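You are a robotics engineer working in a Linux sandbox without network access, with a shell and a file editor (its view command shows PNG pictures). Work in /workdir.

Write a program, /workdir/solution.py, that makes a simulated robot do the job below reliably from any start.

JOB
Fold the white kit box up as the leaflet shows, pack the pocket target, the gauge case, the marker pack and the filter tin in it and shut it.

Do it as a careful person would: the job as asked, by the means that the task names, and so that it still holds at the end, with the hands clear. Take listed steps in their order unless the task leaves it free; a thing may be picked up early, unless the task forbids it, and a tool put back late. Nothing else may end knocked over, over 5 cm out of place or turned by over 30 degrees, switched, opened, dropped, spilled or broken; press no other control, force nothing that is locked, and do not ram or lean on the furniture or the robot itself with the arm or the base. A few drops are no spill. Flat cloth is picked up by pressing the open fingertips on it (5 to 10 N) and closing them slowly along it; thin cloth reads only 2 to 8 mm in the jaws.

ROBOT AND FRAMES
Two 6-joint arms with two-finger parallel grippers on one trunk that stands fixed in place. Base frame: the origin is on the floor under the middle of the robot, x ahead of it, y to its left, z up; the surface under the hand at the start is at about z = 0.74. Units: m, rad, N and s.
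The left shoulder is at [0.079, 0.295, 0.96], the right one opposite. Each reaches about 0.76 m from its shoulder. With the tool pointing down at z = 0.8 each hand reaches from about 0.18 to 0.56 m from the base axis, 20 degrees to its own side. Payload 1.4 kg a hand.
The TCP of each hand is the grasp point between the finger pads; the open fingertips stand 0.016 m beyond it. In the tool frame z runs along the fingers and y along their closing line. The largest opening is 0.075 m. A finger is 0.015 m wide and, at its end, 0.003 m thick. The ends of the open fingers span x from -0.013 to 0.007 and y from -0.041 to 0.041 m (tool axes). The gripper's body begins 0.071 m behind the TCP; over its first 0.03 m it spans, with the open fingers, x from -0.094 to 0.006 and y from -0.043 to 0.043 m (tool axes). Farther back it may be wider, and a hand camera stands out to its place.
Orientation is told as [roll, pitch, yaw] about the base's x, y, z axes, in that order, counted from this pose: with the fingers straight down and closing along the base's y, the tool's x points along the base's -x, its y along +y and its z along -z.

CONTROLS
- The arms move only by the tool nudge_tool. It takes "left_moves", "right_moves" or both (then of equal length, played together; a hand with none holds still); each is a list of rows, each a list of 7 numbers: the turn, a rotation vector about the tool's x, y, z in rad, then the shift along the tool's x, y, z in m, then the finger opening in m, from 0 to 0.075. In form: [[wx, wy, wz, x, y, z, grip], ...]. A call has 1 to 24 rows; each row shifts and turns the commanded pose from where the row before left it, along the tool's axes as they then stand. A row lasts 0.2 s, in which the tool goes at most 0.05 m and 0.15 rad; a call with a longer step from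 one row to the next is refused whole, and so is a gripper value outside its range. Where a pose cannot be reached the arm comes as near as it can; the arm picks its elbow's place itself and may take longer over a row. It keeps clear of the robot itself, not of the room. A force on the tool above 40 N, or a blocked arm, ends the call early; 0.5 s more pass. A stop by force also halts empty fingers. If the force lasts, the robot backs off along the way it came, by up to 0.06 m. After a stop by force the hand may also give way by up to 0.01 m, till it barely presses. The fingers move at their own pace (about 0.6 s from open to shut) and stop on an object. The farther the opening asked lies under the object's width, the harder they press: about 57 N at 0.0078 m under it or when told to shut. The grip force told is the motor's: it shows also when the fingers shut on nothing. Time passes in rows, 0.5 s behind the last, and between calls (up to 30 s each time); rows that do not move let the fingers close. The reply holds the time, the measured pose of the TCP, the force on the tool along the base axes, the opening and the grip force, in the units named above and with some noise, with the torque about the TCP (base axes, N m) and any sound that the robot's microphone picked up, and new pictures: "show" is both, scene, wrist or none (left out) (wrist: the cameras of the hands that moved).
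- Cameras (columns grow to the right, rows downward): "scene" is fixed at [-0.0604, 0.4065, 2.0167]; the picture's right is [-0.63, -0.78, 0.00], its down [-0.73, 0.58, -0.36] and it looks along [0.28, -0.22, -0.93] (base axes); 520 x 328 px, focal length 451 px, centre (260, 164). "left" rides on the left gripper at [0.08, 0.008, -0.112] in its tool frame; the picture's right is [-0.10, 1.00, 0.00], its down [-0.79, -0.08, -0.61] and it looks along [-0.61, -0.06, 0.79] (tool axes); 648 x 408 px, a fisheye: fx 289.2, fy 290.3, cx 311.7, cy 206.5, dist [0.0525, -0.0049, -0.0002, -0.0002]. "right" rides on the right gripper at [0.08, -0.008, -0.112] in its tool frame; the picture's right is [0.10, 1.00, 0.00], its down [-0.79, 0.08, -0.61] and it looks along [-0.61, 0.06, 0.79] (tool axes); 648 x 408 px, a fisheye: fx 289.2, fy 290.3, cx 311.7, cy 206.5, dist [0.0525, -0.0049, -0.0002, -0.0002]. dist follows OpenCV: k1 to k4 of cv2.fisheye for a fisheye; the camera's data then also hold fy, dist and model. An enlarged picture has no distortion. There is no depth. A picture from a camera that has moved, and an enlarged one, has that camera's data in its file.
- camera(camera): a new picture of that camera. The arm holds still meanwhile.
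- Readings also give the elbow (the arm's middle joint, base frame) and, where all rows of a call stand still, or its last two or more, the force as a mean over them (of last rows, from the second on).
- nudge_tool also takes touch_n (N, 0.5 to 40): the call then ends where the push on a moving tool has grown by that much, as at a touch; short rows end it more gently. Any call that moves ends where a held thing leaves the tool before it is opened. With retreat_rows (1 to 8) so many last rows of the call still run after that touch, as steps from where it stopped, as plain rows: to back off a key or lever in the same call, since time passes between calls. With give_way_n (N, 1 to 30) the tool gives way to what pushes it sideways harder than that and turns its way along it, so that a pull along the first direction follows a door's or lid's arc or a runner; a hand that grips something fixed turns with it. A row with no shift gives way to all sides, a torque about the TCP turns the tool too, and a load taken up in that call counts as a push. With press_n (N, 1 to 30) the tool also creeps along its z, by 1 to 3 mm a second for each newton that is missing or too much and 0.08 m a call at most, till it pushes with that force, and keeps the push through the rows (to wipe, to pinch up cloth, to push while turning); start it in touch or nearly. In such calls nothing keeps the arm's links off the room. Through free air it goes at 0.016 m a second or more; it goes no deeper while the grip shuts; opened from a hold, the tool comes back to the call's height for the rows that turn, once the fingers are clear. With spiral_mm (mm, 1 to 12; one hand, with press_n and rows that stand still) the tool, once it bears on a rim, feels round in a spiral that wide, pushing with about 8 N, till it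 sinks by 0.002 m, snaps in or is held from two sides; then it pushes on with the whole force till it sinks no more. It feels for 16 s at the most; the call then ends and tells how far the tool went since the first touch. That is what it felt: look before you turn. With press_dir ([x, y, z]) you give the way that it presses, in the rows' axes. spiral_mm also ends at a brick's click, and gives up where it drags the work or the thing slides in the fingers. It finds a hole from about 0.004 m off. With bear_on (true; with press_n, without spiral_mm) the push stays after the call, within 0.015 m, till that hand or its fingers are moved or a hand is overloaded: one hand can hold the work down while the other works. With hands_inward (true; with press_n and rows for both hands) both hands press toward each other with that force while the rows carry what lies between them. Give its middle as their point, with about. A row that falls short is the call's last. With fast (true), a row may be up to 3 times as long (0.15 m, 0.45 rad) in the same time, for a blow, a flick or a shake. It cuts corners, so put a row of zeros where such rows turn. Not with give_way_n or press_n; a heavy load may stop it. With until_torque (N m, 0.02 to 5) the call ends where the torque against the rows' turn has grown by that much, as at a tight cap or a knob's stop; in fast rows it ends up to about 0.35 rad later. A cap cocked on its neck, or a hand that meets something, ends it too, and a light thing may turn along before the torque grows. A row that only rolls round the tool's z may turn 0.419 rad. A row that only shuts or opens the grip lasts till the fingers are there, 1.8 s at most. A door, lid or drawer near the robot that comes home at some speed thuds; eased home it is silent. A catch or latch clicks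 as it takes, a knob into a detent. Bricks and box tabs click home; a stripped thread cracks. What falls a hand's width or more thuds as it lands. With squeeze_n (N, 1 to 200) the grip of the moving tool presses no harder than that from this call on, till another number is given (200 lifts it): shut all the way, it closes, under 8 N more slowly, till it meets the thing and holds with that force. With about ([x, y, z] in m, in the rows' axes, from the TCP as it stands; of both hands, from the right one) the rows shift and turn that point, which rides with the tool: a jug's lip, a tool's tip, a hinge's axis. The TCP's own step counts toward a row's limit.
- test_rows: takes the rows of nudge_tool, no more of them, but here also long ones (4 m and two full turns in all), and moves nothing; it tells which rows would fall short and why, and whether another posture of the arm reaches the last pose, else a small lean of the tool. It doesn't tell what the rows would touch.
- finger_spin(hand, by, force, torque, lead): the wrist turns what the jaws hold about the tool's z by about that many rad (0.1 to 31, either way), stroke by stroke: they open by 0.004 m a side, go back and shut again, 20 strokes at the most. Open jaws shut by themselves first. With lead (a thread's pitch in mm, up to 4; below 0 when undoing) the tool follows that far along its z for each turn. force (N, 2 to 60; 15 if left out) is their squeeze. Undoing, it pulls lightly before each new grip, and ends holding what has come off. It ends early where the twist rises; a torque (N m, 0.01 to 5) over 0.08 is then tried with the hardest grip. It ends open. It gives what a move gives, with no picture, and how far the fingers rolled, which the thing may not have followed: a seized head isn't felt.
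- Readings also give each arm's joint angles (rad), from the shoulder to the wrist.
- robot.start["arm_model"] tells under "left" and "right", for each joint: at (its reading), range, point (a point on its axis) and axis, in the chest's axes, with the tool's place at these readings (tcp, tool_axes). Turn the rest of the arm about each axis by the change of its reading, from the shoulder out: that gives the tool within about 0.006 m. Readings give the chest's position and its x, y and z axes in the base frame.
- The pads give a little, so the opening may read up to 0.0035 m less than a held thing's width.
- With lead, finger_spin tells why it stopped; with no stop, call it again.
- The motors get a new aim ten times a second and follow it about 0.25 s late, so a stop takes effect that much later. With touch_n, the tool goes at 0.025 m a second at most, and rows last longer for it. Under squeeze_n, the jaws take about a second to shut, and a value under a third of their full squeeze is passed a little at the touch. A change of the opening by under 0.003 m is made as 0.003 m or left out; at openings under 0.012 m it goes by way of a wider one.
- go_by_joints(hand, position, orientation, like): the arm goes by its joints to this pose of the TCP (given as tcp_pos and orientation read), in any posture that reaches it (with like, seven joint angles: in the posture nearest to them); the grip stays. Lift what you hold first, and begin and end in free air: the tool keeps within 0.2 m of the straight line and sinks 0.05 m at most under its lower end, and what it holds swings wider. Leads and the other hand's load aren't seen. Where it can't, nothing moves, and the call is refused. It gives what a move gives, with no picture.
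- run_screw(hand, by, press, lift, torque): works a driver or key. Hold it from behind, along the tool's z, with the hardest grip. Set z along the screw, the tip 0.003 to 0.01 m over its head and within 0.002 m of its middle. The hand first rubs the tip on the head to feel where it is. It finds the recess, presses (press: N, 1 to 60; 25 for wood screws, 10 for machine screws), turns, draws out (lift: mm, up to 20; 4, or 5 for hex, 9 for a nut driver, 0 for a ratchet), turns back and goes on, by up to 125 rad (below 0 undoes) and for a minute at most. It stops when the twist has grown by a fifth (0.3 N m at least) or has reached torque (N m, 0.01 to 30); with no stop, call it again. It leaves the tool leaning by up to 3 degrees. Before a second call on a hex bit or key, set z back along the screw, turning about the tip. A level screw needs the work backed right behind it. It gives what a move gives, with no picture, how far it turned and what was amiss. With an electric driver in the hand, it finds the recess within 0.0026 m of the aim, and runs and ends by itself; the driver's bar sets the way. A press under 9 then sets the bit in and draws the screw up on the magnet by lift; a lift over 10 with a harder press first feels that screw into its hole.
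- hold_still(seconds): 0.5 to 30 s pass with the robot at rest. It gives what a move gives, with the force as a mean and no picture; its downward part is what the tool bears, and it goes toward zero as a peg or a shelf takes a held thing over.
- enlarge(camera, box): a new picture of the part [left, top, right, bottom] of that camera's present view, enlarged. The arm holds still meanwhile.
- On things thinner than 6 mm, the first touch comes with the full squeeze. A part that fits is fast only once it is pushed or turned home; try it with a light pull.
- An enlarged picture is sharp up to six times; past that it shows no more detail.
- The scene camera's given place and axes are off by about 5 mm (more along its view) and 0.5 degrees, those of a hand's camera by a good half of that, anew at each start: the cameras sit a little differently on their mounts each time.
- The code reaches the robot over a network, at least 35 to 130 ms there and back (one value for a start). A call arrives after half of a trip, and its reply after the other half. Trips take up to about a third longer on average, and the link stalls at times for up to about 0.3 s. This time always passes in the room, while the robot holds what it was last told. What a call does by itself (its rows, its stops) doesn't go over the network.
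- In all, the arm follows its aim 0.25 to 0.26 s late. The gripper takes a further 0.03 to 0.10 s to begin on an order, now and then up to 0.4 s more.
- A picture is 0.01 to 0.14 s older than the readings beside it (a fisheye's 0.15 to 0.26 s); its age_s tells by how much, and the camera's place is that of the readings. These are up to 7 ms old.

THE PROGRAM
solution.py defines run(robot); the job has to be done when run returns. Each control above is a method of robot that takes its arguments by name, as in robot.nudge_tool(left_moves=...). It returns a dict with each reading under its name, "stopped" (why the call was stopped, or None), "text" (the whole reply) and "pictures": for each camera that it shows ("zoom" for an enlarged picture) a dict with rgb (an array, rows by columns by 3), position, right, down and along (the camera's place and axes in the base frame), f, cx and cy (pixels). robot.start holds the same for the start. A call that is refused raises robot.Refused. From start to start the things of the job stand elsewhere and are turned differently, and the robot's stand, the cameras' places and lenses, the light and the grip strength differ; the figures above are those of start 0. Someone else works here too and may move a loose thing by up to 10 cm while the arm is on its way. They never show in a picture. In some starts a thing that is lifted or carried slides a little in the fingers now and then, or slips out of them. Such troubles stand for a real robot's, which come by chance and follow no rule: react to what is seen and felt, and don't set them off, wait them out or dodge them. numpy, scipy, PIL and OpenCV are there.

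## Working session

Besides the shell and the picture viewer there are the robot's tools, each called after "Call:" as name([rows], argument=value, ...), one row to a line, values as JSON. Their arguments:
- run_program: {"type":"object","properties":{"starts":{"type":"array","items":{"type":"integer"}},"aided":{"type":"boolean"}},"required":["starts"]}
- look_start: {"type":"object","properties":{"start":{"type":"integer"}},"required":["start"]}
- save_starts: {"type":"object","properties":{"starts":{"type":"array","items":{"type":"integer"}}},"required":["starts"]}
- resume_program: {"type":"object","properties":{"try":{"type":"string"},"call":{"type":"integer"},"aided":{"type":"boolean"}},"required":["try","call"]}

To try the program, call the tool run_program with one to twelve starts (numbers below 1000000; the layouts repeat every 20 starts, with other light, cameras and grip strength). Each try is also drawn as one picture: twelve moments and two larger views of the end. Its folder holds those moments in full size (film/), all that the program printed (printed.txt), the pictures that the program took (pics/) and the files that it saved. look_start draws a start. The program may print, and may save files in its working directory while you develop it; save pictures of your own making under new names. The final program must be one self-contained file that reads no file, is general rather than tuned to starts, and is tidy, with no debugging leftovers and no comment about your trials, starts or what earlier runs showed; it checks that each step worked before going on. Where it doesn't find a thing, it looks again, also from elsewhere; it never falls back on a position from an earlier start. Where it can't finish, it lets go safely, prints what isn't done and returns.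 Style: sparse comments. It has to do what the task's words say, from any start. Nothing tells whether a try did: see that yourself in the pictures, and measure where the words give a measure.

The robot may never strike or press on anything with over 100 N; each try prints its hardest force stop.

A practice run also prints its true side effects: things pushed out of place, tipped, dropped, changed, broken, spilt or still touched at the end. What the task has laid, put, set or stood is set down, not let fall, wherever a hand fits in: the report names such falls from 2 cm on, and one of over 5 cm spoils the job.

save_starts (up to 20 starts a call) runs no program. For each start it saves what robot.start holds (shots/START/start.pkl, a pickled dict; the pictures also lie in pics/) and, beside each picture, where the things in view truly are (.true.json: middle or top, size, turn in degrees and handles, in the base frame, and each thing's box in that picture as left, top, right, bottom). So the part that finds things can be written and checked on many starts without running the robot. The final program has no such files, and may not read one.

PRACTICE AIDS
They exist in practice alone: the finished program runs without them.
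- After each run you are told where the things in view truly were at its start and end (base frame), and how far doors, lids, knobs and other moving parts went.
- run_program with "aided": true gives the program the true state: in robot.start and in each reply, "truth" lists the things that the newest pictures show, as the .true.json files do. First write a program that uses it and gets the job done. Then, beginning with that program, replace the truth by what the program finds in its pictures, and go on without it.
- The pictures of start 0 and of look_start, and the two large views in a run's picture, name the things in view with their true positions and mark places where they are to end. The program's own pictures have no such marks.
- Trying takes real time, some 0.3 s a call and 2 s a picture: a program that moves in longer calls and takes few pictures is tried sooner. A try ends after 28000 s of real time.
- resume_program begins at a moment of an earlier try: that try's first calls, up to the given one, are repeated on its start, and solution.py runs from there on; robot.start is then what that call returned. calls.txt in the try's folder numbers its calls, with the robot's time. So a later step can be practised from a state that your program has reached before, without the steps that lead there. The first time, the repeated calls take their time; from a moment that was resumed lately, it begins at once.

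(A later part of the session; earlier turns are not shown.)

View /tmp/leaf.png

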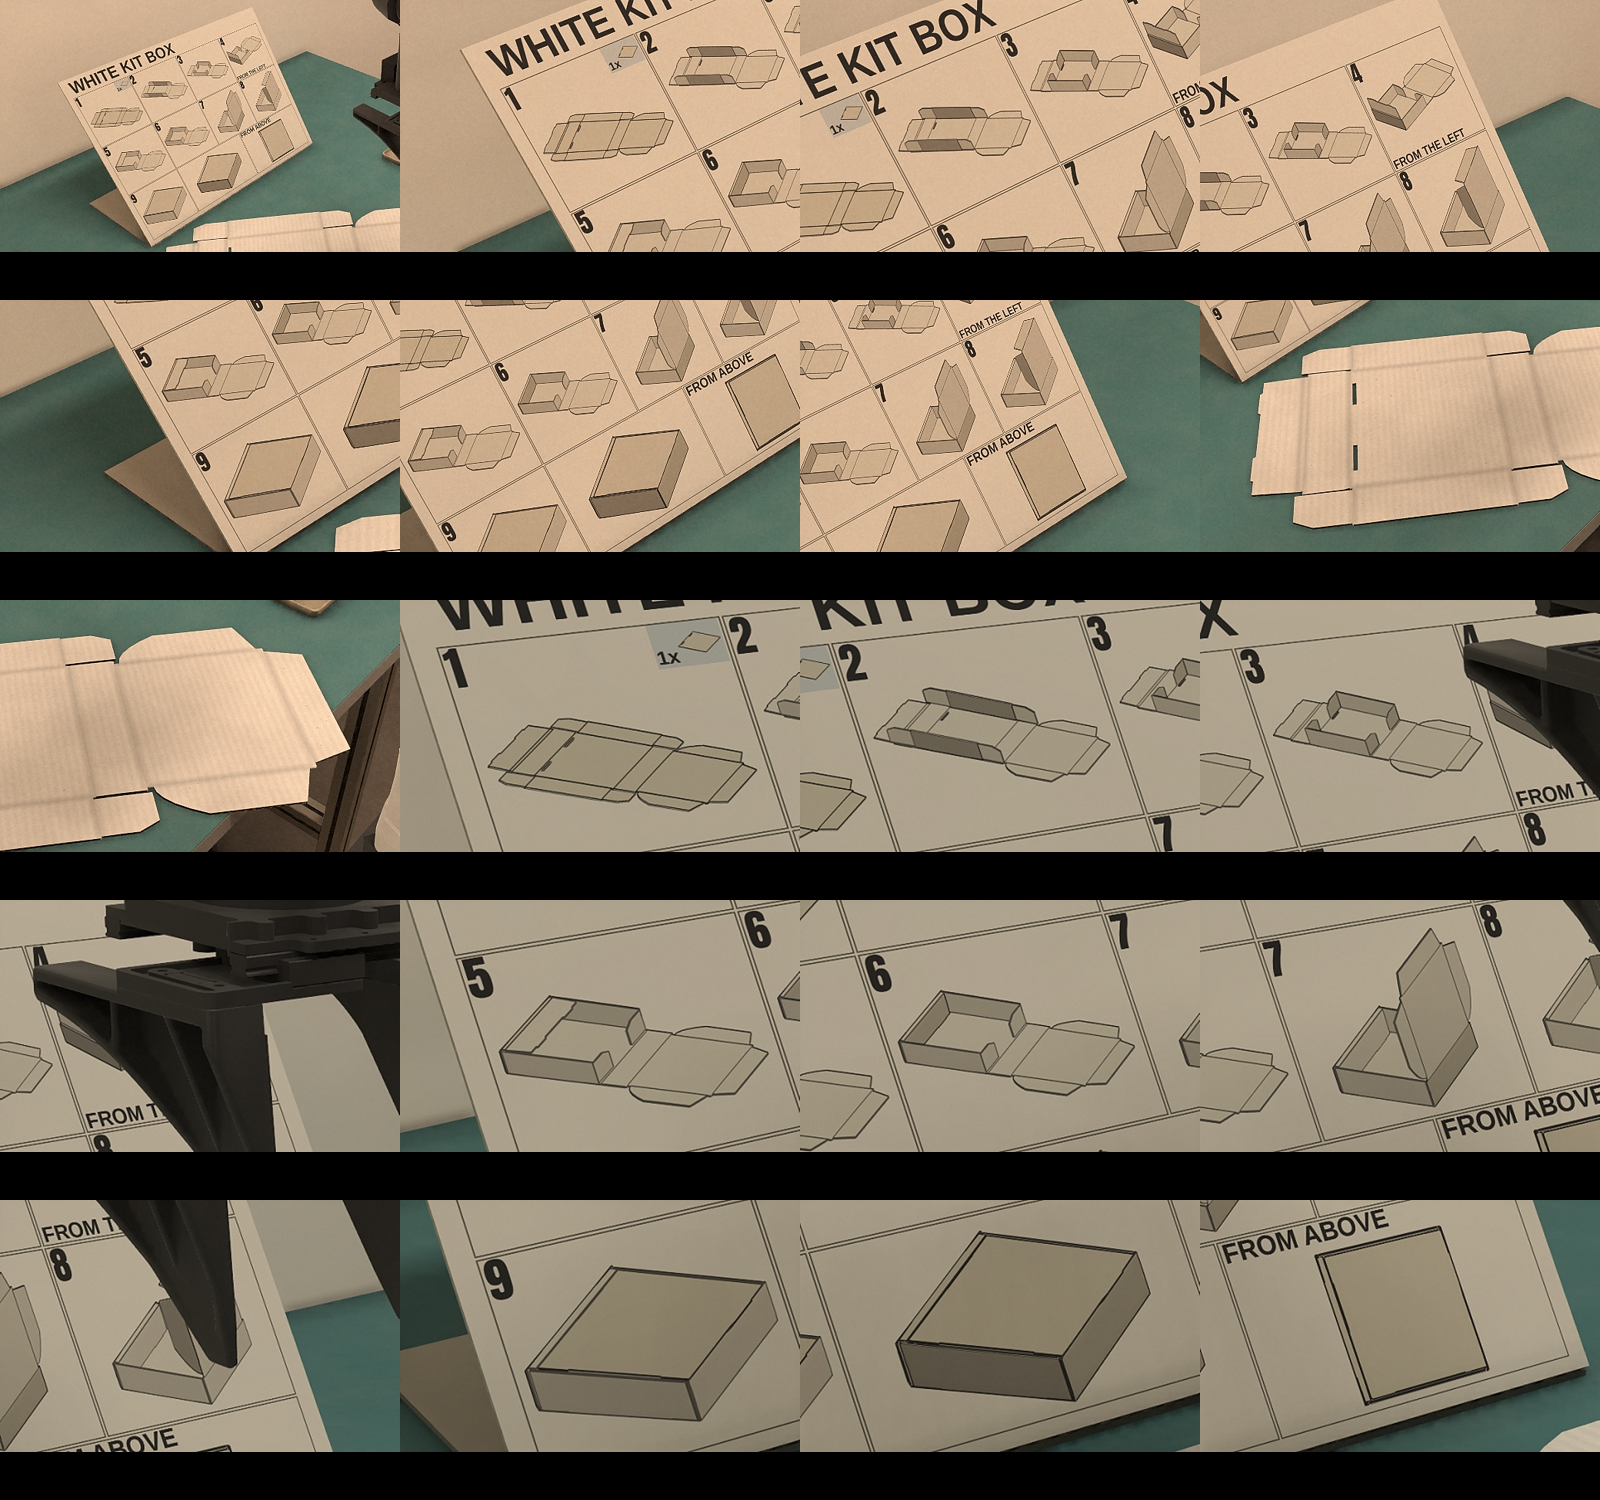

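```bash
cd /workdir; ls -la src; cat src/d_*.py
```

```text
total 108
drwxr-xr-x 2 agent agent  4096 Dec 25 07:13 .
drwxr-xr-x 9 agent agent  4096 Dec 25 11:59 ..
-rw-r--r-- 1 agent agent  9717 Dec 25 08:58 a_geom.py
-rw-r--r-- 1 agent agent 16598 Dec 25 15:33 b_see.py
-rw-r--r-- 1 agent agent 15801 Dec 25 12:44 c_arm.py
-rw-r--r-- 1 agent agent 18445 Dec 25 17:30 d_fold.py
-rw-r--r-- 1 agent agent 31001 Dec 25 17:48 e_job.py
# ---------------------------------------------------------------- single folds

class Folder(Motion):
    """The left hand's ways of bending a crease. Card springs back by nearly half, so they overbend."""

    def __init__(self, robot):
        super().__init__(robot)
        self.box, self.room, self.setbacks = Box([0.4, 0.2, 180]), None, 0

    def room_at(self, points):
        """How far the mat is free round these points; below zero, how far they lie over something."""
        return map_coordinates(self.room, (points[:, :2] - GROUND[0, 0, :2]).T / CELL, order=1, mode='nearest')

    def fits(self, pose):
        """Whether the hand reaches a pose with its body and wrist motor clear of the wall and the leaning leaflet."""
        p, R = pose[:2]
        body = p + np.array(list(product((-0.094, 0.006), (-0.043, 0.043), [-0.085]))) @ R.T
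        wrist = p + R @ [-0.044, 0, -0.18]
        points = np.vstack([body, wrist + tool(R[:, 2], self.left.outward(wrist))[:, 0] * 0.08])
        room = np.array([self.room_at(points - np.outer(points[:, 2] - TABLE, (0.57, slant, 0))) for slant in (0, 0.2)])
        return room[:, :4].min() > 0.01 and room[:, 4].min() > 0.055 and self.left.reaches(pose)

    def lever_poses(self, box, name, edge, side):
        c, first = box.crease(name, edge), max(0.0, box[name])
        inset = min(0.02, 0.068 - c.width)
        pivot = c.point - c.out * inset + UP * HALF
        depth = (c.edge(first) - pivot) @ c.way(90 - np.degrees(2 * HALF / (c.width + inset)))

        def pose(deg, gap=0.0, down=0.0, inward=0.0, above=0.0):
            span = c.edge(deg) - pivot
            tilt = np.degrees(np.arctan2(span @ UP, span @ c.out) - np.arcsin(depth / norm(span)))
            width = np.sqrt(span @ span - depth ** 2)
            middle = pivot + c.way(tilt) * (width + max(0, gap)) / 2 + UP * above
            force = -UP * down - c.out * inward
            torque = (np.cross(pivot - middle, force) * min(1, 0.8 + (deg - first) / 15)
                      + c.axis * 0.3 * min(1, (deg - first) / 19))
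            return middle, tool(-c.way(tilt + 90), side), np.clip(width + gap, 0, OPEN), wrench(force, torque)

        return pose, first, most(lambda deg: self.left.reaches(pose(deg + 6)), 18, 48)

    def lever(self, name, edge, side):
        """Stand one fingertip inside a crease, clamp the other on the flat panel's edge and tip the hand over."""
        arm, (pose, first, last) = self.left, self.lever_poses(self.box, name, edge, side)
        down = max(19, np.interp(norm((pose(first)[0] - arm.base)[:2]), (0.25, 0.35), (21, 25)) - 3 * self.setbacks)
        arm.droop = 0.0
        self.swing(arm, *pose(first, above=0.07)[:2], grip=pose(first, 0.006)[2])
        self.line(arm, [pose(first, 0.006, above=0.004)], rest=1, squeeze_n=19)
        self.line(arm, [pose(first, 0.006, 2)] * 2 + [pose(first, 0.006, 12, 1), pose(first, 0.006, down, 6)], rest=1)
        arm.droop = np.clip(arm.tip()[0][2] - TABLE - 0.0015, 0, 0.005)  # the table was met sooner than expected
        for deg in range(6):  # the outer finger is eased up where it catches on the table's edge
            p, R, width, push = pose(first + deg, 0, down, 6)
            self.line(arm, [(p, R, 0, push)], grip=0, rest=3 if deg else 4, loose=deg > 0)
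            if arm.opening < width + 0.0025:
                break
        self.line(arm, [pose(deg, -1, down, 6) for deg in np.linspace(first, last, 7)[1:]], turn=0.14, loose=True)
        (p, R), grip = arm.tip(), arm.opening + 0.01
        self.line(arm, [(p, R, arm.grip, arm.push * 0.55)], loose=True)
        p = p + R[:, 1] * np.sign(R[2, 1]) * 0.005
        self.line(arm, [(p, R, grip, -UP * 8), (p, R, grip, -UP * 2)], grip=grip, squeeze_n=200, loose=True)
        self.line(arm, [(p - R[:, 2] * 0.02 + UP * 0.01, R), (p + UP * 0.07, tool(-UP, side))], step=0.03)

    def take(self, name, edge, side, depth=0.014):
        """Close the fingers over a half-raised panel, rising with it; gives the pinch's distance from the crease."""
        arm, c, first = self.left, self.box.crease(name, edge), min(80, self.box[name])

        def pose(deg, hand, gap, down=3.0, out=0.0, above=0.0):
            start = min(depth, ((c.edge(first) - c.point) @ UP - 0.0035 * cos(hand)) / sin(hand))
            bite = start + (depth - start) * min(1, (deg - first) / 30)
            width = (bite * sin(hand - deg) + 0.003) / cos(hand - deg)
            grip = np.clip(width + gap, 0.012, OPEN) * (width + gap > 0.007)  # narrow openings are not kept to
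            p = (c.edge(deg) - c.way(hand) * (bite - above) + c.out * out
                 - c.way(hand - 90) * min(OPEN, width + max(0, gap)) / 2)
            torque = c.axis * 0.3 * min(1, (deg - first) / max(20, first))
            return p, tool(-c.way(hand), side), grip, wrench(-UP * down, torque)

        def can_lean(deg):
            return all(self.fits(pose(first, 88 - deg, 0.02, 5, 0.008, above)) for above in (0, 0.05))

        held = 90 - most(can_lean, 0, np.clip(55 - first, 0, 25))
        p, R, grip, _ = pose(first, held, 0.02, 0, 0.008, 0.05)
        self.swing(arm, p, R, grip=grip)
        self.line(arm, [pose(first, held, 0.02, 0, 0.008, 0.002)], rest=1, squeeze_n=200)
        self.line(arm, [pose(first, held, 0.01, 2, 0.003), pose(first, held, 0.004), pose(first, held, 0),
                        pose(first, held, -0.003), pose(first + 3, held, -0.006)], rest=2, loose=True)
        self.line(arm, [pose(deg, held, -0.007) for deg in np.linspace(first + 3, held, 9)[1:]]
                  + [pose(deg, deg, -0.004) for deg in np.linspace(held, 90, 4)[1:]], rest=2, loose=True)
        if arm.squeeze < 35:
            self.set_grip(arm, 0, rest=3, loose=True)
        if not 0.001 < arm.opening < 0.005:
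            self.let_go(arm)
            return None
        off = arm.tip()[0] - c.point
        self.box = self.box.moved(self.box.pose + c.out * (off @ c.out))
        return max(off @ UP, c.width - 0.017)

    def let_go(self, arm, grip=0.05):
        p, R = arm.aim()
        self.line(arm, [(p, R, grip)], grip=grip, rest=1, loose=True)
        self.line(arm, [(p + UP * 0.05, R)])

    def carry(self, path, torque=np.zeros(3)):
        """Take the pinched card through poses (x, y, yaw, lift)."""
        arm, box = self.left, self.box
        p, R = arm.aim()
        p, R, torque = (p - box.at(0, 0)) @ box.R, box.R.T @ R, torque @ box.R
        a, waypoints = np.r_[box.pose, 0.0], []
        for b in np.array(path):
            b[2] = a[2] + wrap(b[2] - a[2])
            for f in np.linspace(0, 1, int(abs(b[2] - a[2]) / 4) + 2)[1:]:
                x, y, yaw, lift = a + f * (b - a)
                Q = about(UP, yaw)
                waypoints.append((np.r_[x, y, TABLE + lift] + Q @ p, Q @ R, 0, wrench(UP * 0, Q @ torque)))
            a = b
        self.line(arm, waypoints, turn=0.11, rest=2)
        p, *more = waypoints[-1]
        self.line(arm, [(p + (p - arm.tip()[0]) * [1, 1, 0], *more)], rest=1)
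        self.line(arm, [(arm.tip()[0] * [1, 1, 0] + p * UP, *more)])
        self.box = box.moved(a[:3])

    def overfold(self, name, edge, side, r, last):
        """Turn the pinched panel over by the wrist."""
        arm, c = self.left, self.box.crease(name, edge)

        def pose(deg, torque=0.3):
            return c.point + c.way(deg) * r, tool(-c.way(deg), side), 0, wrench(-UP * 3, c.axis * torque)

        last = most(lambda deg: arm.reaches(pose(deg + 6)), 90, last)
        self.line(arm, [pose(deg) for deg in np.linspace(90, last, 7)[1:]], step=0.006, rest=3)
        self.line(arm, [pose(deg, 0.3 * (deg - 80) / (last - 80)) for deg in np.linspace(last, 90, 5)[1:]], turn=0.13)
        self.let_go(arm)

    def flatten(self, name, edge, side, r, weight, seconds=0, last=152):
        """Turn the pinched panel over, then roll onto the outer fingertip and press it down."""
        arm, c = self.left, self.box.crease(name, edge)

        def pose(deg, hand, newtons=0.0, torque=0.0, gap=-0.01):
            width = (c.width - r) * sin(deg - hand) + 0.003 * cos(deg - hand)
            finger = -c.way(hand + 90) * width / 2
            force = newtons * (c.way(deg + 90) - c.way(deg) * np.interp(deg, (115, 135, 150), (0.75, 0.6, 0.4)))
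            return (c.point + r * c.way(deg) - HALF * c.way(deg + 90) - finger, tool(-c.way(hand), side),
                    max(0, width + gap), wrench(force, c.axis * torque + np.cross(finger, force)))

        turn = most(lambda deg: arm.reaches(pose(deg + 5, deg + 5)), 100, 138)
        self.line(arm, [pose(90 + f * (turn - 90), 90 + f * (turn - 90), 8 * f, 0.3 * (1 - f))
                        for f in np.linspace(0, 1, 7)[1:]], step=0.007, turn=0.14, rest=1)
        for part in np.split(np.linspace(0, 1, 9)[1:], 2):
            self.line(arm, [pose(turn + (last - turn) * min(1, f * 1.4), turn + (100 - turn) * f ** 1.5,
                                 9 + (weight - 9) * f * f, 0, -0.003 + 0.012 * f) for f in part],
                      step=0.005, rest=2, loose=True)
        if seconds:
            self.wait(seconds)
        self.line(arm, [pose(last - 10, 95, 8, 0, 0.01), pose(120, 95, 3, 0, 0.02), pose(95, 95, 0, 0, 0.03)],
                  step=0.008, loose=True)
        p, R = arm.aim()
        self.line(arm, [(p + UP * 0.04, R)])

    def crush(self, name, edge, side, last):
        """Set the shut fingertips on a standing panel's edge, draw it over and press it down."""
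        arm, c, first, R = self.left, self.box.crease(name, edge), self.box[name], tool(-UP, side)

        def pose(deg, down, above=0.0, share=1.0):
            p = (c.point + c.width * c.way(deg) + UP * (HALF * abs(cos(deg)) + above)
                 + c.out * MM * np.clip((deg - 90) / 60, 0, 1))
            torque = min(0.3, 0.005 * (deg - first)) * share
            inward = np.clip((torque + down * c.width * cos(deg)) / (c.width * sin(deg)), 0, 0.6 * down)
            return p, R, 0, -UP * down - c.out * inward

        self.swing(arm, *pose(first, 0, 0.04)[:2], grip=0)
        self.line(arm, [pose(first, 0, 0.004)], rest=1)
        self.line(arm, [pose(first, 2), pose(first + 3, 5)], rest=1)
        self.line(arm, [pose(deg, np.interp(deg, (90, 120, 140), (6, 8, 12)))
                        for deg in np.linspace(first + 3, 140, 9)[1:]], step=0.005, rest=2)
        for down in (20, 26, 30, 30, 30):
            deg = 180 - np.degrees(np.arcsin(np.clip(((arm.tip()[0] - c.point) @ UP - 0.0013) / c.width, 0, 1)))
            if deg > last:
                break
            self.line(arm, [pose(deg + 1, down)], step=0.005, rest=10)
        self.line(arm, [pose(deg, 12), pose(140, 7, 0, 0.7), pose(120, 5, 0, 0.4), pose(100, 3, 0, 0.1),
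                        pose(92, 0, 0, 0)], step=0.006)
        self.line(arm, [(arm.aim()[0] + UP * 0.04, R)])

    def swing_ear(self, name, last, seconds, depth=0.014):
        """Take an ear by its faces and swing it about its upright crease."""
        arm, box = self.left, self.box
        side, end = 1 if name[-1] == 'R' else -1, -1 if name[0] == 'f' else 1
        corner, first, wall = box.at(side * 91.5, end * 83.2, 1.5), box[name], box['side' + name[-1]]

        def turned(leaning, deg):
            return about(box.way(0, -side), leaning - 90) @ about(UP, side * end * deg)

        def pose(deg, leaning, grip=0.0, torque=0.0, above=0.001):
            Q, R = turned(leaning, deg), turned(stand, max(deg, least)) @ tool(-UP, box.way(0, -side * end))
            top = corner + Q @ (box.way(0, end) * 0.039 + UP * 0.0456)
            p = top + (R[:, 2] - Q @ UP / cos(leaning - stand)) * depth / 2 - R[:, 2] * above
            return p, R, grip, wrench(UP * 0, UP * side * end * torque)

        for least, stand in [(a, b) for a in (-90, -15, 0, 15, 30) for b in np.linspace(min(wall, 90), 90, 4)]:
            if arm.reaches(pose(first, wall, above=0.06)) and arm.reaches(pose(first, wall)):
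                break
        grip = 0.045 if first < 60 else 0.025
        self.swing(arm, *pose(first, wall, above=0.06)[:2], grip=grip)
        self.line(arm, [pose(first, wall, grip, above=0)], rest=1)
        held = max(first, least) + 5
        self.line(arm, [pose(first, wall, 0.025, above=0), pose(held + 10, wall, 0.02, above=0),
                        pose(held + 3, (wall + stand) / 2, 0.008, above=0), pose(held, stand)],
                  step=0.008, rest=2, loose=True)
        self.line(arm, [pose(deg, stand, 0, 0.08 * np.sign(last - held)) for deg in np.linspace(held, last, 16)[1:]],
                  turn=0.14, rest=3)
        self.wait(seconds)
        self.line(arm, [pose(deg, stand) for deg in np.linspace(last, 88, 6)[1:]], turn=0.14)
        self.let_go(arm, 0.03)

    def raise_front(self, X, r):
        """Pull the front wall up by the pinched inner wall."""
        box = self.box

        def pose(front, total, inward, down, torque):
            half = (total - front) / 2
            p, R = box.bent(front=front, top=half, inner=half).on('inner', X, -139 - r / MM)
            return p, tool(R[:, 1], box.way(1, 0)), 0, wrench(box.way(0, inward, -down), box.way(-torque, 0))

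        for stage in ((0, 100, 5, 2, 0.35), (15, 115, 7, 2, 0.35), (35, 132, 7, 2, 0.3), (60, 145, 6, 2, 0.1)):
            self.line(self.left, [pose(*stage)], step=0.006)
        self.line(self.left, [pose(88, 146, 6, 2, 0)], step=0.006, rest=8)
        self.line(self.left, [pose(70, 125, 3, 1, 0), pose(50, 95, 0, 0, 0)], step=0.008)
        self.let_go(self.left)

    def roll_in(self, X=55):
        """Push the inner wall over and down with one fingertip, then clamp the double wall."""
        arm, box = self.left, self.box
        front, roll = box['front'], box['roll']

        def pose(front, total, tilt, grip, inward, down, gap=0.0):
            top = np.interp(total, (50, 130, 180), (0, 15, 90))
            p, _ = box.bent(front=front, top=top, inner=total - top).on('inner', X, -179.5, -3.5 - gap)
            finger, force = box.way(0, cos(tilt), sin(tilt)) * grip / 2, box.way(0, inward, -down)
            return (p - finger, tool(box.way(0, sin(tilt), -cos(tilt)), box.way(1, 0)), grip,
                    wrench(force, np.cross(finger, force)))

        def behind(front, tilt, grip, inward):
            p, _ = box.bent(front=front).on('front', X, -124, -2.5)
            R = tool(box.way(0, sin(tilt), -cos(tilt)), box.way(1, 0))
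            return p + box.way(0, cos(tilt), sin(tilt)) * grip / 2, R, grip, box.way(0, inward)

        if front > 70:
            self.swing(arm, box.at(X, -83.2, 100), tool(-UP, box.way(1, 0)), grip=0.05)
        elif roll > 85:  # the inner wall would come down on the ears, so the other finger raises the front wall first
            p, R, grip, _ = behind(front - 15, 30, 0.064, 0)
            self.swing(arm, p - R[:, 2] * 0.06, R, grip=grip)
            self.line(arm, [(p, R), behind(70, 25, grip, 3), behind(90, 22, grip, 6), behind(90, 22, 0.044, 6)],
                      step=0.008, rest=2, loose=True)
            front, roll = 90, min(roll, 115)
        else:
            p, R, grip, _ = pose(front, roll, 20, 0.05, 0, 0, 10)
            self.swing(arm, p + UP * 0.04, R, grip=grip)
            self.line(arm, [(p, R)], rest=1)
        stages = ((front + 8, roll + 8, 20, 0.05, 2, 1), (70, roll + 12, 20, 0.05, 3, 3),
                  (86, roll + 22, 20, 0.05, 3, 6), (88, 90, 15, 0.048, 2, 9), (88, 110, 10, 0.046, 0, 11),
                  (88, 130, 5, 0.045, -3, 11), (88, 145, 0, 0.04, -5, 9))
        for f, total, *rest in stages[7 if box['front'] > 70 else 4 if roll > 85 else 0:]:
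            front, roll = max(front, f), max(roll, total)
            self.line(arm, [pose(front, min(roll, 145), *rest)], step=0.006, rest=1, loose=True)
            if box.local(arm.tip()[0])[1] < box.local(arm.aim()[0])[1] - 20:
                raise Fault('the finger has slipped off the inner wall')
        for grip, Z, down in ((0.03, 26, 8), (0.022, 25, 6), (0.014, 24, 6), (0, 23, 6)):
            self.line(arm, [(box.at(X, -83.2, Z), tool(-UP, box.way(1, 0)), grip, -UP * down)],
                      step=0.003, rest=3, loose=True)

    def seat_tabs(self, X=58):
        """With the fingers round the double wall, lean the hand on its top till the tabs click."""
        arm, box = self.left, self.box

        def pose(lean, down, grip, Z=17):
            return (box.at(X, -83.2, Z), tool(box.way(sin(lean), 0, -cos(lean)), box.way(1, 0)), grip,
                    wrench(-UP * down, np.cross(box.way(-0.13, 0), -UP * down)))

        self.line(arm, [pose(0, 0, 0.01), pose(21, 0, 0.01)], step=0.004, grip=0.01, rest=2, loose=True)
        again = ((8, 0.006), (8, 0.0095), (27, 0.0095), (32, 0.0095), (32, 0.013))
        for down, grip in ((15, 0.01), (25, 0.01), (30, 0.01), (30, 0.0135)) + again * 3:
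            self.line(arm, [pose(22, down, grip)], step=0.004, grip=grip, rest=2, loose=True)
            if self.heard.count('click') > 1:
                break
        self.line(arm, [pose(22, 30, 0.014)] * 3 + [pose(22, 0, 0.014), pose(10, 0, 0.03), pose(0, 0, 0.04),
                                                    pose(0, 0, 0.04, 80)], grip=0.014, loose=True)

    def lift_lid(self, last=96):
        """Pinch the lid's flap and swing lid and back wall up about the back crease."""
        arm, box = self.left, self.box

        def pose(back, flap, grip=0.0, torque=0.0, pull=0.0, above=0.0):
            p, R = box.bent(back=back, lid=0, flap=flap).on('flap', 0, 321.7 + above)
            force = box.way(0, -sin(back), cos(back)) * torque / 0.21 + box.way(0, cos(back), sin(back)) * pull
            return p, about(R[:, 2], 32) @ tool(-R[:, 1], box.way(-1, 0)), grip, force

        first, flap = box['back'], np.clip(box['flap'], 45, 80)
        self.swing(arm, *pose(first, flap, above=55)[:2], grip=0.035)
        self.line(arm, [pose(first, flap, 0.035), pose(first, flap + 5, 0.012)], rest=1)
        self.line(arm, [pose(first, flap + 5)], grip=0, rest=3)
        self.line(arm, [pose(deg, 80 - 55 * deg / last, 0, 0.2, 4) for deg in np.linspace(first, last, 13)], rest=1)
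        self.wait(8)
        self.line(arm, [pose(deg, 80 - 55 * deg / last) for deg in np.linspace(last, last * 0.55, 4)[1:]], rest=1)
        p, R = arm.aim()
        self.line(arm, [(p, R, 0.05)], grip=0.05, rest=1)
        self.line(arm, [(p - R[:, 2] * 0.04, R)])
        self.box = box.bent(back=45, flap=50)
```

```bash
cd /workdir; cat src/a_*.py; cat dev/mk2.py; cat dev/r.sh dev/last.sh dev/sm.sh
```

```text
"""Fold the white kit box, pack the four goods in it and shut it.

The hand cameras fit a hinged model of the card to its edges. Every step looks
first, acts on what it saw, and is done again until a new look shows it done.
Box coordinates are in mm from the middle of the base: X to its right side,
Y to the lid, Z up from the table. Angles are in degrees unless they are joints.
"""
import re
from contextlib import suppress
from copy import copy
from itertools import product

import cv2
import numpy as np
from scipy.ndimage import distance_transform_edt, map_coordinates
from scipy.optimize import least_squares
from scipy.spatial.transform import Rotation

MM = 0.001
TABLE = 0.74
HALF = 1.5 * MM  # half the card's thickness
UP = np.array([0.0, 0.0, 1.0])
DOWN = np.diag([-1.0, 1.0, -1.0])  # the tool's axes at orientation zero


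class Fault(Exception):
    """A move was refused, stopped or fell short."""


class Unfinished(Exception):
    """A step cannot be completed."""


# ---------------------------------------------------------------- geometry

def sin(deg):
    return np.sin(np.radians(deg))


def cos(deg):
    return np.cos(np.radians(deg))


def wrap(deg):
    return (deg + 180) % 360 - 180


def norm(v):
    return float(np.linalg.norm(v))


def unit(v):
    return np.asarray(v, float) / norm(v)


def skew(a):
    return np.array([[0, -a[2], a[1]], [a[2], 0, -a[0]], [-a[1], a[0], 0]])


def matrix(rotvec):
    return Rotation.from_rotvec(np.asarray(rotvec, float)).as_matrix()


def rotvec(R):
    return Rotation.from_matrix(R).as_rotvec()


def about(axis, deg):
    K = skew(axis)
    return np.eye(3) + sin(deg) * K + (1 - cos(deg)) * K @ K


def tool(along, camera_side):
    """Tool axes with the fingers along one direction and the camera toward another."""
    z = unit(along)
    x = unit(camera_side - z * (z @ camera_side))
    return np.array([x, np.cross(z, x), z]).T


def most(works, low, high):
    return next(filter(works, np.arange(high, low, -3.0)), low)


def inside(polygon, xy):
    a, b = polygon, np.roll(polygon, -1, 0)
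    x, y = xy[:, :1], xy[:, 1:2]
    rise = np.where(b[:, 1] == a[:, 1], 1, b[:, 1] - a[:, 1])
    crossing = a[:, 0] + (y - a[:, 1]) * (b[:, 0] - a[:, 0]) / rise
    return (((a[:, 1] > y) != (b[:, 1] > y)) & (x < crossing)).sum(1) % 2 == 1


# ---------------------------------------------------------------- the card

def blank_panels():
    """name: (parent, a point of its crease, the crease's axis, its outline on the flat blank)"""
    def both(*half):
        return list(half) + [(-x, y) for x, y in half[::-1]]

    panels = {
        'base': (None, None, None, both((91.5, -86.5), (91.5, 86.5))),
        'front': ('base', (0, -86.5), (-1, 0), both((92.5, -134.7), (92.5, -94), (91.2, -86.5))),
        'top': ('front', (0, -134.7), (-1, 0), both((88.7, -141.5), (88.7, -134.7))),
        'inner': ('top', (0, -141.5), (-1, 0), both(
            (32, -187.1), (34.5, -190.1), (65.5, -190.1), (68, -187.1), (85.7, -187.1), (88.7, -141.5))),
        'back': ('base', (0, 86.5), (1, 0), both((91.1, 86.5), (91.1, 134.7))),
        'lid': ('back', (0, 134.7), (1, 0), both((87.3, 134.7), (87.3, 297.5))),
        'flap': ('lid', (0, 297.7), (1, 0), both((81.6, 297.5), (70.3, 335.8))),
    }
    side = [(91.5, -83.2), (139, -83.2), (139, 83.2), (91.5, 83.2)]
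    front_ear = [(94, -142.9), (127.2, -142.9), (137.1, -122.8), (137.1, -83.2), (94, -83.2)]
    back_ear = [(93.8, 83.2), (137.1, 83.2), (137.1, 118.3), (127, 138.4), (93.8, 138.4)]
    wing = [(87.3, 140), (95, 141.8), (105.4, 149.6), (116.7, 164.8), (126.4, 183.8), (126.4, 274), (87.3, 290)]
    for end, s in (('R', 1), ('L', -1)):
        def mirror(outline):
            return [(s * x, y) for x, y in outline][::s]
        panels['side' + end] = ('base', (s * 91.5, 0), (0, -s), mirror(side))
        panels['fear' + end] = ('side' + end, (0, -83.2), (-1, 0), mirror(front_ear))
        panels['bear' + end] = ('side' + end, (0, 83.2), (1, 0), mirror(back_ear))
        panels['wing' + end] = ('lid', (s * 87, 0), (0, -s), mirror(wing))
    return panels


PANELS = blank_panels()
NAMES = list(PANELS)
OUTLINES = {name: np.array(panel[3]) * MM for name, panel in PANELS.items()}
SLOTS = [np.array([(a, -77.5), (b, -77.5), (b, -81.5), (a, -81.5)]) * MM for a, b in ((32, 68), (-68, -32))]


def hangs_on(panel, crease):
    return panel is not None and (panel == crease or hangs_on(PANELS[panel][0], crease))


def edge_samples(step=4 * MM):
    """Rows (panel, x, y, tangent x, tangent y, is it cut or a crease) round the panels of the flat blank."""
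    rows = []
    for k, name in enumerate(NAMES):
        for outline in [OUTLINES[name]] + (SLOTS if name == 'base' else []):
            for a, b in zip(outline, np.roll(outline, -1, 0)):
                n, t = round(norm(b - a) / step), unit(b - a)
                for f in (np.arange(n) + 0.5) / max(n, 1):
                    p = a + f * (b - a)
                    beyond = (p + 0.3 * MM * np.array([t[1], -t[0]]))[None]
                    joined = any(inside(OUTLINES[other], beyond)[0] for other in NAMES if other != name)
                    rows.append((k, *p, *t, not joined))
    return np.array(rows)


EDGES = edge_samples()
OWNER, CUT = EDGES[:, 0].astype(int), EDGES[:, 5] > 0
FACES = {name: 0.85 * EDGES[OWNER == k][::2, 1:3] + 0.15 * OUTLINES[name].mean(0) for k, name in enumerate(NAMES)}
MOVED_BY = {crease: np.array([hangs_on(name, crease) for name in NAMES]) for crease in NAMES}


class Crease:
    """A point of a crease, its axis, and how far from it a panel's edge lies."""

    def __init__(self, point, axis, up, width):
        self.point, self.axis, self.up, self.width = point, axis, up, width
        self.out = np.cross(up, axis)

    def way(self, deg):
        return self.out * cos(deg) + self.up * sin(deg)

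    def edge(self, deg):
        return self.point + self.width * self.way(deg) - HALF * self.way(deg + 90)


class Box:
    """Where the card lies on the table, and how far each crease is folded."""

    def __init__(self, pose, angles=()):
        self.pose = np.array(pose, float)
        self.angles = {**dict.fromkeys(NAMES[1:], 0.0), **dict(angles)}
        self.R = about(UP, self.pose[2])
        self.frames = {'base': (self.R, self.at(0, 0, 1.5))}
        for name in NAMES[1:]:
            parent, point, axis, _ = PANELS[name]
            R, t = self.frames[parent]
            Q, o = about([*axis, 0], self.angles[name]), np.r_[point, 0] * MM
            self.frames[name] = (R @ Q, t + R @ (o - Q @ o))

    def __getitem__(self, name):
        """A crease's angle; 'roll' is the wall top and the inner wall together."""
        return self.angles['top'] + self.angles['inner'] if name == 'roll' else self.angles[name]

    def bent(self, roll=None, **angles):
        if roll is not None:
            top = np.interp(roll, (0, 15, 50, 115, 180), (0, 4, 5, 39, 81))
            angles.update(top=top, inner=roll - top)
        return Box(self.pose, {**self.angles, **angles})

    def moved(self, pose):
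        return Box(pose, self.angles)

    def at(self, X, Y, Z=0.0):
        return np.r_[self.pose[:2], TABLE] + self.way(X, Y, Z) * MM

    def way(self, X, Y, Z=0.0):
        return self.R @ np.array([X, Y, Z], float)

    def local(self, p):
        return (p - self.at(0, 0)) @ self.R / MM

    def on(self, name, X, Y, Z=0.0):
        """Where a point of the flat blank has gone with its panel, and that panel's axes."""
        R, t = self.frames[name]
        return t + R @ np.array([X, Y, Z]) * MM, R

    def crease(self, name, edge):
        parent, point, axis, _ = ('front', (0, -139), (-1, 0), None) if name == 'roll' else PANELS[name]
        point, axis, edge = np.r_[point, 0.0], np.r_[axis, 0.0], np.r_[edge, 0.0]
        foot = point + axis * ((edge - point) @ axis)
        p, R = self.on(parent, *foot)
        return Crease(p, R @ axis, R @ UP, norm(edge - foot) * MM)

    def rim(self):
        """Points of the panels' edges, with their tangents, outward directions and panel normals."""
        R, t = (np.array(v)[OWNER] for v in zip(*self.frames.values()))
        points = t + np.einsum('nij,nj->ni', R[:, :, :2], EDGES[:, 1:3])
        tangents = np.einsum('nij,nj->ni', R[:, :, :2], EDGES[:, 3:5])
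        return points, tangents, np.cross(tangents, R[:, :, 2]), R[:, :, 2]

    def shadow(self, eye, panels, cell, n):
        """What these panels hide of the table from the eye, on a grid round the base's middle."""
        shape = np.zeros((2 * n + 1,) * 2, 'u1')
        for name in panels:
            R, t = self.frames[name]
            rays = t + OUTLINES[name] @ R[:, :2].T - eye
            corners = eye + rays * (eye[2] - TABLE) / np.maximum(-rays[:, 2:], 0.02) - self.at(0, 0)
            cv2.fillPoly(shape, [np.round((corners[:, 1::-1] / cell + n) * 16).astype('i4')], 1, shift=4)
        return shape > 0

    def cuts(self, eye, points, owner=None, reach=np.inf):
        """Whether the card crosses the rays through these points, within `reach` times their length."""
        hit = np.zeros(len(points), bool)
        for k, (name, (R, t)) in enumerate(self.frames.items()):
            e, Q = (eye - t) @ R, (points - t) @ R
            drop = e[2] - Q[:, 2]
            s = e[2] / np.where(np.abs(drop) < 1e-9, 1e-9, drop)
            xy = e[:2] + s[:, None] * (Q[:, :2] - e[:2])
            outline = OUTLINES[name]
            near = (s > 0) & (s < reach) & ~hit & (xy > outline.min(0)).all(1) & (xy < outline.max(0)).all(1)
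            if owner is not None:
                near &= owner != k
            if near.any():
                hit[near] = inside(outline, xy[near])
        return hit
# mk2.py [final] [truth=1] [upto=step] [from=run:step] [exp=file]
import sys,glob,base64,re
A=dict((a.split('=')+[1])[:2] for a in sys.argv[1:]); src='\n\n'.join(open(f).read() for f in sorted(glob.glob('/workdir/src/*.py')))
if 'final' not in A:
    if 'from' in A:
        run,step=A.pop('from').split(':'); d=glob.glob(f'/workdir/runs/{run}*')[0]; A['after']=step
        A['state']=base64.b64encode(open(f'{d}/state_{step}.pkl','rb').read()).decode()
        print(d.split('/')[-1],re.findall(f'== saved {step} at call (\\d+)',open(d+'/say.txt').read()))
    src+=open('/workdir/dev/ov.py').read()+(open(f'/workdir/dev/{A["exp"]}.py').read() if 'exp' in A else '')+f'\nCFG={A!r}\n'
open('/workdir/solution.py','w').write(src); compile(src,'s','exec')
#!/bin/bash
# r.sh RUN a b [R]
awk "(\$1+0>=$2 && \$1+0<=$3)" /workdir/runs/$1*/say.txt | grep -vE "view.swing|swing   $" | if [ -z "$4" ]; then sed -E 's/ R\[[^]]*\] e\[[^]]*\] F\[[^]]*\] w\[[^]]*\] o[0-9.\/]*//'; else cat; fi | sed -E 's/^  ([0-9]+) [a-z_]+\./\1 /; s/!! stopped in (row [0-9]+).*/!! \1/; s/-0([] ])/0\1/g' | cut -c1-170; echo
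#!/bin/bash
date +%T; d=$(ls -d /workdir/runs/* | tail -1); cat $d/say.txt; cd /workdir/dev; python3 show.py - "${1:-n>0}" ${2:-0.6} ${3:-5} 2>&1 | tail -1
#!/bin/bash
# sm.sh N : summary of the last N runs
date +%T; for d in $(ls -d /workdir/runs/* | tail -${1:-1}); do echo "## $(basename $d)"; grep -E "${2:-^[^ ]|!!}" $d/say.txt | cut -c1-${3:-210}; done
```

```bash
cd /workdir; cp -r src src_v2; sed -n 1,250p src/b_see.py
```

```text
# ---------------------------------------------------------------- seeing

CELL = 0.005
CHECKER = 6.8
WOBBLE = (0.001, 0.003)  # how far a calibrated hand camera may be off, in m and rad
RANGES = {'side': range(0, 125, 3), 'fear': range(-60, 140, 4), 'bear': range(-60, 140, 4), 'wing': range(0, 125, 3),
          'flap': range(0, 125, 4), 'front': range(0, 91, 6), 'roll': range(0, 181, 9),
          'back': range(0, 91, 5), 'lid': range(0, 100, 5)}
GROUND = np.stack(np.meshgrid(np.arange(0.1, 0.85, CELL), np.arange(-0.55, 0.8, CELL), [TABLE],
                              indexing='ij'), -1)[:, :, 0]


def camera_pose(picture):
    axes = np.array([picture['right'], picture['down'], picture['along']]).T
    return np.array(picture['position'], float), Rotation.from_matrix(axes).as_matrix()


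def lattice(n):
    return np.mgrid[-n:n + 1, -n:n + 1, 0:1][..., 0].transpose(1, 2, 0)


def widen(mask, n):
    return cv2.dilate(mask.astype('u1'), np.ones((n, n))) > 0


def narrow(mask, n):
    return ~widen(~mask, n)


class View:
    """A picture and its camera's pose, sorted into mat, card and the dark hand."""

    def __init__(self, picture, eye, axes):
        self.lens, self.eye, self.axes = {k: v for k, v in picture.items() if k != 'rgb'}, eye, axes
        self.rgb = cv2.GaussianBlur(picture['rgb'].astype('f4'), (0, 0), 0.8) + 2
        red, green, blue = self.rgb.transpose(2, 0, 1)
        self.red, self.white = red, np.percentile(red, 95)
        tint, cool = np.log(green / red), np.log(blue / green)
        teal = (tint > 0.18) & (np.abs(cool + 0.06) < 0.3) & (green > 0.25 * self.white)
        # Colours count from the mat's, which takes the camera's cast out.
        self.tint = tint - (np.median(tint[teal]) if teal.any() else 0.33)
        self.cool = cool - (np.median(cool[teal]) if teal.any() else -0.06)
        self.mat = (np.abs(self.tint) < 0.17) & (np.abs(self.cool) < 0.15) & (green > 0.2 * self.white)
        self.dark = widen(narrow((green < 0.36 * self.white) & ~self.mat, 11), 15)

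    def colour(self, name):
        """From -1 to 1, how much each pixel looks like a good's colour, or like the target's black."""
        tint, cool = self.tint, self.cool
        if name == 'pocket target':
            neutral = (np.abs(tint + 0.36) < 0.25) & (np.abs(cool + 0.05) < 0.3)
            mean = cv2.GaussianBlur(self.red, (0, 0), 8)
            return np.clip(5 * (1 - self.red / mean), -1, 1) * widen(narrow(neutral, 3), 5) * (mean > 0.2 * self.white)
        mask = {'gauge case': cool > 0.35, 'marker pack': (cool < -0.7) & (tint < -0.3),
                'filter tin': (cool < -0.28) & (tint > 0)}[name]
        filled = np.zeros(mask.shape, 'f4')
        for contour in cv2.findContours(narrow(mask, 2).astype('u1'), cv2.RETR_EXTERNAL, cv2.CHAIN_APPROX_SIMPLE)[0]:
            cv2.fillConvexPoly(filled, cv2.convexHull(contour), 1)
        return 2 * np.maximum(filled, mask & widen(filled, 5)) - 1

    def pixels(self, points):
        x, y, z = np.moveaxis((points - self.eye) @ self.axes, -1, 0)
        lens = self.lens
        if lens.get('model') != 'fisheye':
            z = np.maximum(z, 1e-3)
            return np.stack([lens['cx'] - 0.5 + lens['f'] * x / z, lens['cy'] - 0.5 + lens['f'] * y / z], -1)
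        r = np.hypot(x, y) + 1e-12
        t = np.minimum(np.arctan2(r, z), 1.7)
        scale = t * np.polyval([*lens['dist'][::-1], 1], t * t) / r
        return np.stack([lens['cx'] + lens['f'] * x * scale, lens['cy'] + lens['fy'] * y * scale], -1)

    def within(self, uv):
        height, width = self.red.shape
        return (uv > 3).all(-1) & (uv < [width - 4, height - 4]).all(-1)

    @staticmethod
    def sample(image, uv):
        if image.dtype == bool:
            return map_coordinates(image.view('u1'), [uv[..., 1], uv[..., 0]], order=0) > 0
        return map_coordinates(image, [uv[..., 1], uv[..., 0]], order=1, mode='nearest')

    def shows(self, mask, points):
        uv = self.pixels(points)
        return self.sample(mask, uv) & self.within(uv)

    def edges(self, box, panels, span):
        """For each edge point of these panels that should show: the point, its panel, its pixel's shift per
        shift of the point, and how strongly an edge shows at each half pixel across it (1 is clear)."""
        k = np.flatnonzero(np.isin(NAMES, panels)[OWNER])
        points, tangents, outward, normals = (part[k] for part in box.rim())
        sight = (self.eye - points) / np.linalg.norm(self.eye - points, axis=1)[:, None]
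        facing = (sight * normals).sum(1)
        # A raised edge shows by its brown cut face, any other only where there is no more card behind it.
        brown = CUT[k] & ((sight * outward).sum(1) > 0.35) & (points[:, 2] > TABLE + 0.006)
        points = points + normals * (HALF * np.sign(facing) * ~brown)[:, None] + outward * (MM * ~CUT[k])[:, None]
        uv = self.pixels(points)
        shown = self.within(uv) & ~self.sample(self.dark, uv) & ~box.cuts(self.eye, points, OWNER[k], 0.99)
        shown &= brown | ((np.where(CUT[k], np.abs(facing), -facing) > 0.15)
                          & ~box.cuts(self.eye, points + outward * 3 * MM, OWNER[k]))
        points, tangents, outward, uv, brown = (part[shown] for part in (points, tangents, outward, uv, brown))
        slope = np.stack([self.pixels(points + d * 1e-5) - uv for d in np.eye(3)], -1) / 1e-5
        across = np.einsum('nij,nj->ni', slope, tangents)[:, ::-1] * [1, -1]
        across /= np.linalg.norm(across, axis=1)[:, None] + 1e-12
        across *= np.where((np.einsum('nij,nj->ni', slope, outward) * across).sum(1) < 0, -1, 1)[:, None]
        s = np.arange(-span - 3, span + 3.01, 0.5) - 0.37 * ~brown[:, None]
        line = uv[:, None] + s[..., None] * across[:, None]
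        red, cool = self.sample(self.red, line), self.sample(self.cool, line)
        drop = (red[:, 4:-8] - red[:, 8:-4]) / (0.1 * self.white)
        faint = np.minimum(1, 0.25 / np.linalg.norm(points - self.eye, axis=1))[:, None]
        ridge = (np.minimum(cool[:, :-12], cool[:, 12:]) - cool[:, 6:-6]) / (0.04 * faint)
        strength = np.where(brown[:, None], ridge, drop) * ~self.sample(self.dark, line[:, 6:-6])
        return points, OWNER[k][shown], np.einsum('ni,nij->nj', across, slope), strength


def peaks(strength, span):
    """Where along each row the edge lies, in pixels, and whether it is clear."""
    s = np.linspace(-span, span, strength.shape[1])
    i, j = np.arange(len(strength)), np.argmax(strength * np.exp(-0.5 * (s / span) ** 2), 1).clip(1, len(s) - 2)
    a, b, c = strength[i, j - 1], strength[i, j], strength[i, j + 1]
    return s[j] + 0.25 * np.clip((a - c) / np.minimum(a - 2 * b + c, -1e-6), -1, 1), (b > 1) & (a > 0) & (c > 0)


class Fit:
    """The card's pose, the named creases and the cameras' poses, drawn onto the edges in the views."""

    def __init__(self, views, box, spans, shift, creases, wobble, panels=NAMES):
        spread = np.r_[shift, shift, shift / 0.1, np.radians(list(creases.values())),
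                       np.tile(np.repeat(wobble, 3), len(views))]
        prior, x, first = np.diag(spread ** -2.0), np.zeros(len(spread)), 3 + len(creases)
        for span in spans:
            J, offset, clear = self.misses(views, box, creases, span, panels)
            dx, scale = np.zeros(len(x)), max(span / 5, 0.6)
            for _ in range(5):
                w = clear / (1 + ((offset - J @ dx) / scale) ** 2) ** (1 if span > 5 else 2) / scale ** 2 / 3
                A = J.T @ (J * w[:, None]) + prior
                dx = np.linalg.solve(A, J.T @ (w * offset) - prior @ x)
            x += dx
            box = Box(box.pose + [*dx[:2], np.degrees(dx[2])],
                      {**box.angles, **{n: box[n] + np.degrees(d) for n, d in zip(creases, dx[3:])}})
            for view, d in zip(views, dx[first:].reshape(-1, 6)):
                view.eye, view.axes = view.eye + d[:3], matrix(d[3:]) @ view.axes
        self.box, self.covariance = box, np.linalg.inv(A)
        self.hit = clear & (np.abs(offset - J @ dx) < 1.2)
        self.share = self.hit.sum() / max(len(self.hit), 120)

    @staticmethod
    def misses(views, box, creases, span, panels):
        parts = []
        for i, view in enumerate(views):
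            points, owner, g, strength = view.edges(box, panels, span)
            J = np.zeros((len(points), 3 + len(creases) + 6 * len(views)))
            J[:, :2], J[:, 2] = g[:, :2], np.cross(points - box.at(0, 0), g)[:, 2]
            for j, name in enumerate(creases, 3):
                c = box.crease(name, (0, 0))
                J[:, j] = np.cross(points - c.point, g) @ c.axis * MOVED_BY[name][owner]
            j = 3 + len(creases) + 6 * i
            J[:, j:j + 6] = -np.c_[g, np.cross(points - view.eye, g)]
            parts.append((J, *peaks(strength, span)))
        return [np.concatenate(part) for part in zip(*parts)]


def locate(views, box, loose, reach, swing):
    """The box shifted and turned to where its firm panels best match the white patch on the mat."""
    mats = [view.shows(view.mat, GROUND).astype('f4') for view in views]
    near, best = np.linalg.norm(GROUND - box.at(0, 0), axis=-1) < reach, (-np.inf, None)
    for turn in range(-swing, swing + 1, 3):
        turned, score = box.moved(box.pose + [0, 0, turn]), 0
        swept = [turned] + [turned.bent(**dict.fromkeys(loose, deg)) for deg in (0, 50, 100) if loose]
        for view, mat in zip(views, mats):
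            shape = turned.shadow(view.eye, firm(loose), CELL, 76)
            ring = widen(shape, 9) & ~np.any([other.shadow(view.eye, NAMES, CELL, 76) for other in swept], 0)
            score = score + cv2.filter2D(mat, -1, ring.astype('f4') - shape, borderType=cv2.BORDER_CONSTANT)
        i = np.unravel_index(np.where(near, score, -np.inf).argmax(), score.shape)
        if score[i] > best[0]:
            best = score[i], box.moved([*GROUND[i][:2], turned.pose[2]])
    return best[1]


def support(views, box, panels, span):
    """How much the views speak for these panels lying as the box has them."""
    score = 0.0
    faces = np.concatenate([t + FACES[name] @ R[:, :2].T for name, (R, t) in box.frames.items() if name in panels])
    for view in views:
        offset, clear = peaks(view.edges(box, panels, span)[3], span)
        score += (clear * np.exp(-2 * (offset / span) ** 2) - 0.35).sum() - view.shows(view.mat, faces).sum()
    return score


def scan(views, box, creases, panels):
    """The box with these creases, one or two, at the angles that the views speak for most."""
    ranges = [RANGES[name.rstrip('LR')] for name in creases]
    boxes = (box.bent(**dict(zip(creases, angles))) for angles in product(*ranges))
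    possible = (box for box in boxes if box['front'] < 70 or box['roll'] > 150)  # only its tabs hold the front wall up
    return max(possible, key=lambda box: support(views, box, panels, 3 * len(creases)), default=box)


def measure(views, box, groups, reach, turn):
    """Fit the box to the views, knowing nothing of the creases in these groups."""
    views, groups = list(map(copy, views)), [group.split() for group in groups]
    loose = [name.replace('roll', 'top') for group in groups for name in group]
    box = Fit(views, locate(views, box, loose, reach, turn), (14, 8, 4), 0.01, {}, WOBBLE, firm(loose)).box
    creases = {name: 2 for name in NAMES[1:] if abs(box[name]) > 3}
    for group in groups:
        known = firm(loose)
        for name in group:
            creases[name.replace('roll', 'inner')] = 8
            loose.remove(name.replace('roll', 'top'))
        box = scan(views, box, group, [name for name in firm(loose) if name not in known])
    creases.pop('top', None)
    return Fit(views, box, (6, 4, 3, 2), 0.003, creases, WOBBLE)


def firm(loose):
    return [name for name in NAMES if not any(hangs_on(name, crease) for crease in loose)]


# name: (length, width and height, its place in the box); a lane stays free for a finger to hold the base down
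GOODS = {'pocket target': ((58, 44, 16), (-42, 38)), 'gauge case': ((62, 42, 20), (40, 38)),
         'marker pack': ((44, 44, 18), (-47, -26)), 'filter tin': ((45, 45, 19), (48, -26))}


class Good:
    """One of the goods, lying flat with the middle of its underside at `foot`."""

    def __init__(self, name, foot, yaw):
        self.name, self.foot, self.yaw, self.R = name, foot, yaw, about(UP, yaw)
        self.size = np.array(GOODS[name][0]) * MM
        ring = np.c_[cos(np.arange(0, 360, 5)), sin(np.arange(0, 360, 5)), np.zeros(72)]
        if name != 'filter tin':
            ring /= np.abs(ring).max(1)[:, None]
        self.outline = foot + (ring * self.size / 2) @ self.R.T

    def gap(self, points):
        distance = np.linalg.norm(points[:, None, :2] - self.outline[:, :2], axis=-1).min(1)
        return np.where(inside(self.outline[:, :2], points), -distance, distance).min()

    def stencil(self, eye, n):
        """How it should look from the eye on a 1 mm grid at the height of its top: 1 on its colour, -1 beside it."""
        top = self.foot + UP * self.size[2]
        if self.name == 'pocket target':
            xy = (lattice(n) @ self.R)[..., :2] / CHECKER
            black = (np.abs(xy) < (3.5, 2.5)).all(-1) & (np.round(xy).sum(-1) % 2 == 0)
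            return (2 * black - 1) * (np.abs(xy) < (4, 3)).all(-1)
        seen = eye + (self.outline - eye) * (eye[2] - top[2]) / (eye[2] - self.foot[2])
        cells = (np.r_[self.outline, seen] - top)[:, 1::-1] / MM + n
        shape = cv2.fillConvexPoly(np.zeros((2 * n + 1,) * 2, 'u1'), cv2.convexHull((cells * 16).astype('i4')),
                                   1, shift=4) > 0
        return 2 * shape - widen(shape, 13).astype(int)


def find_good(view, name):
```

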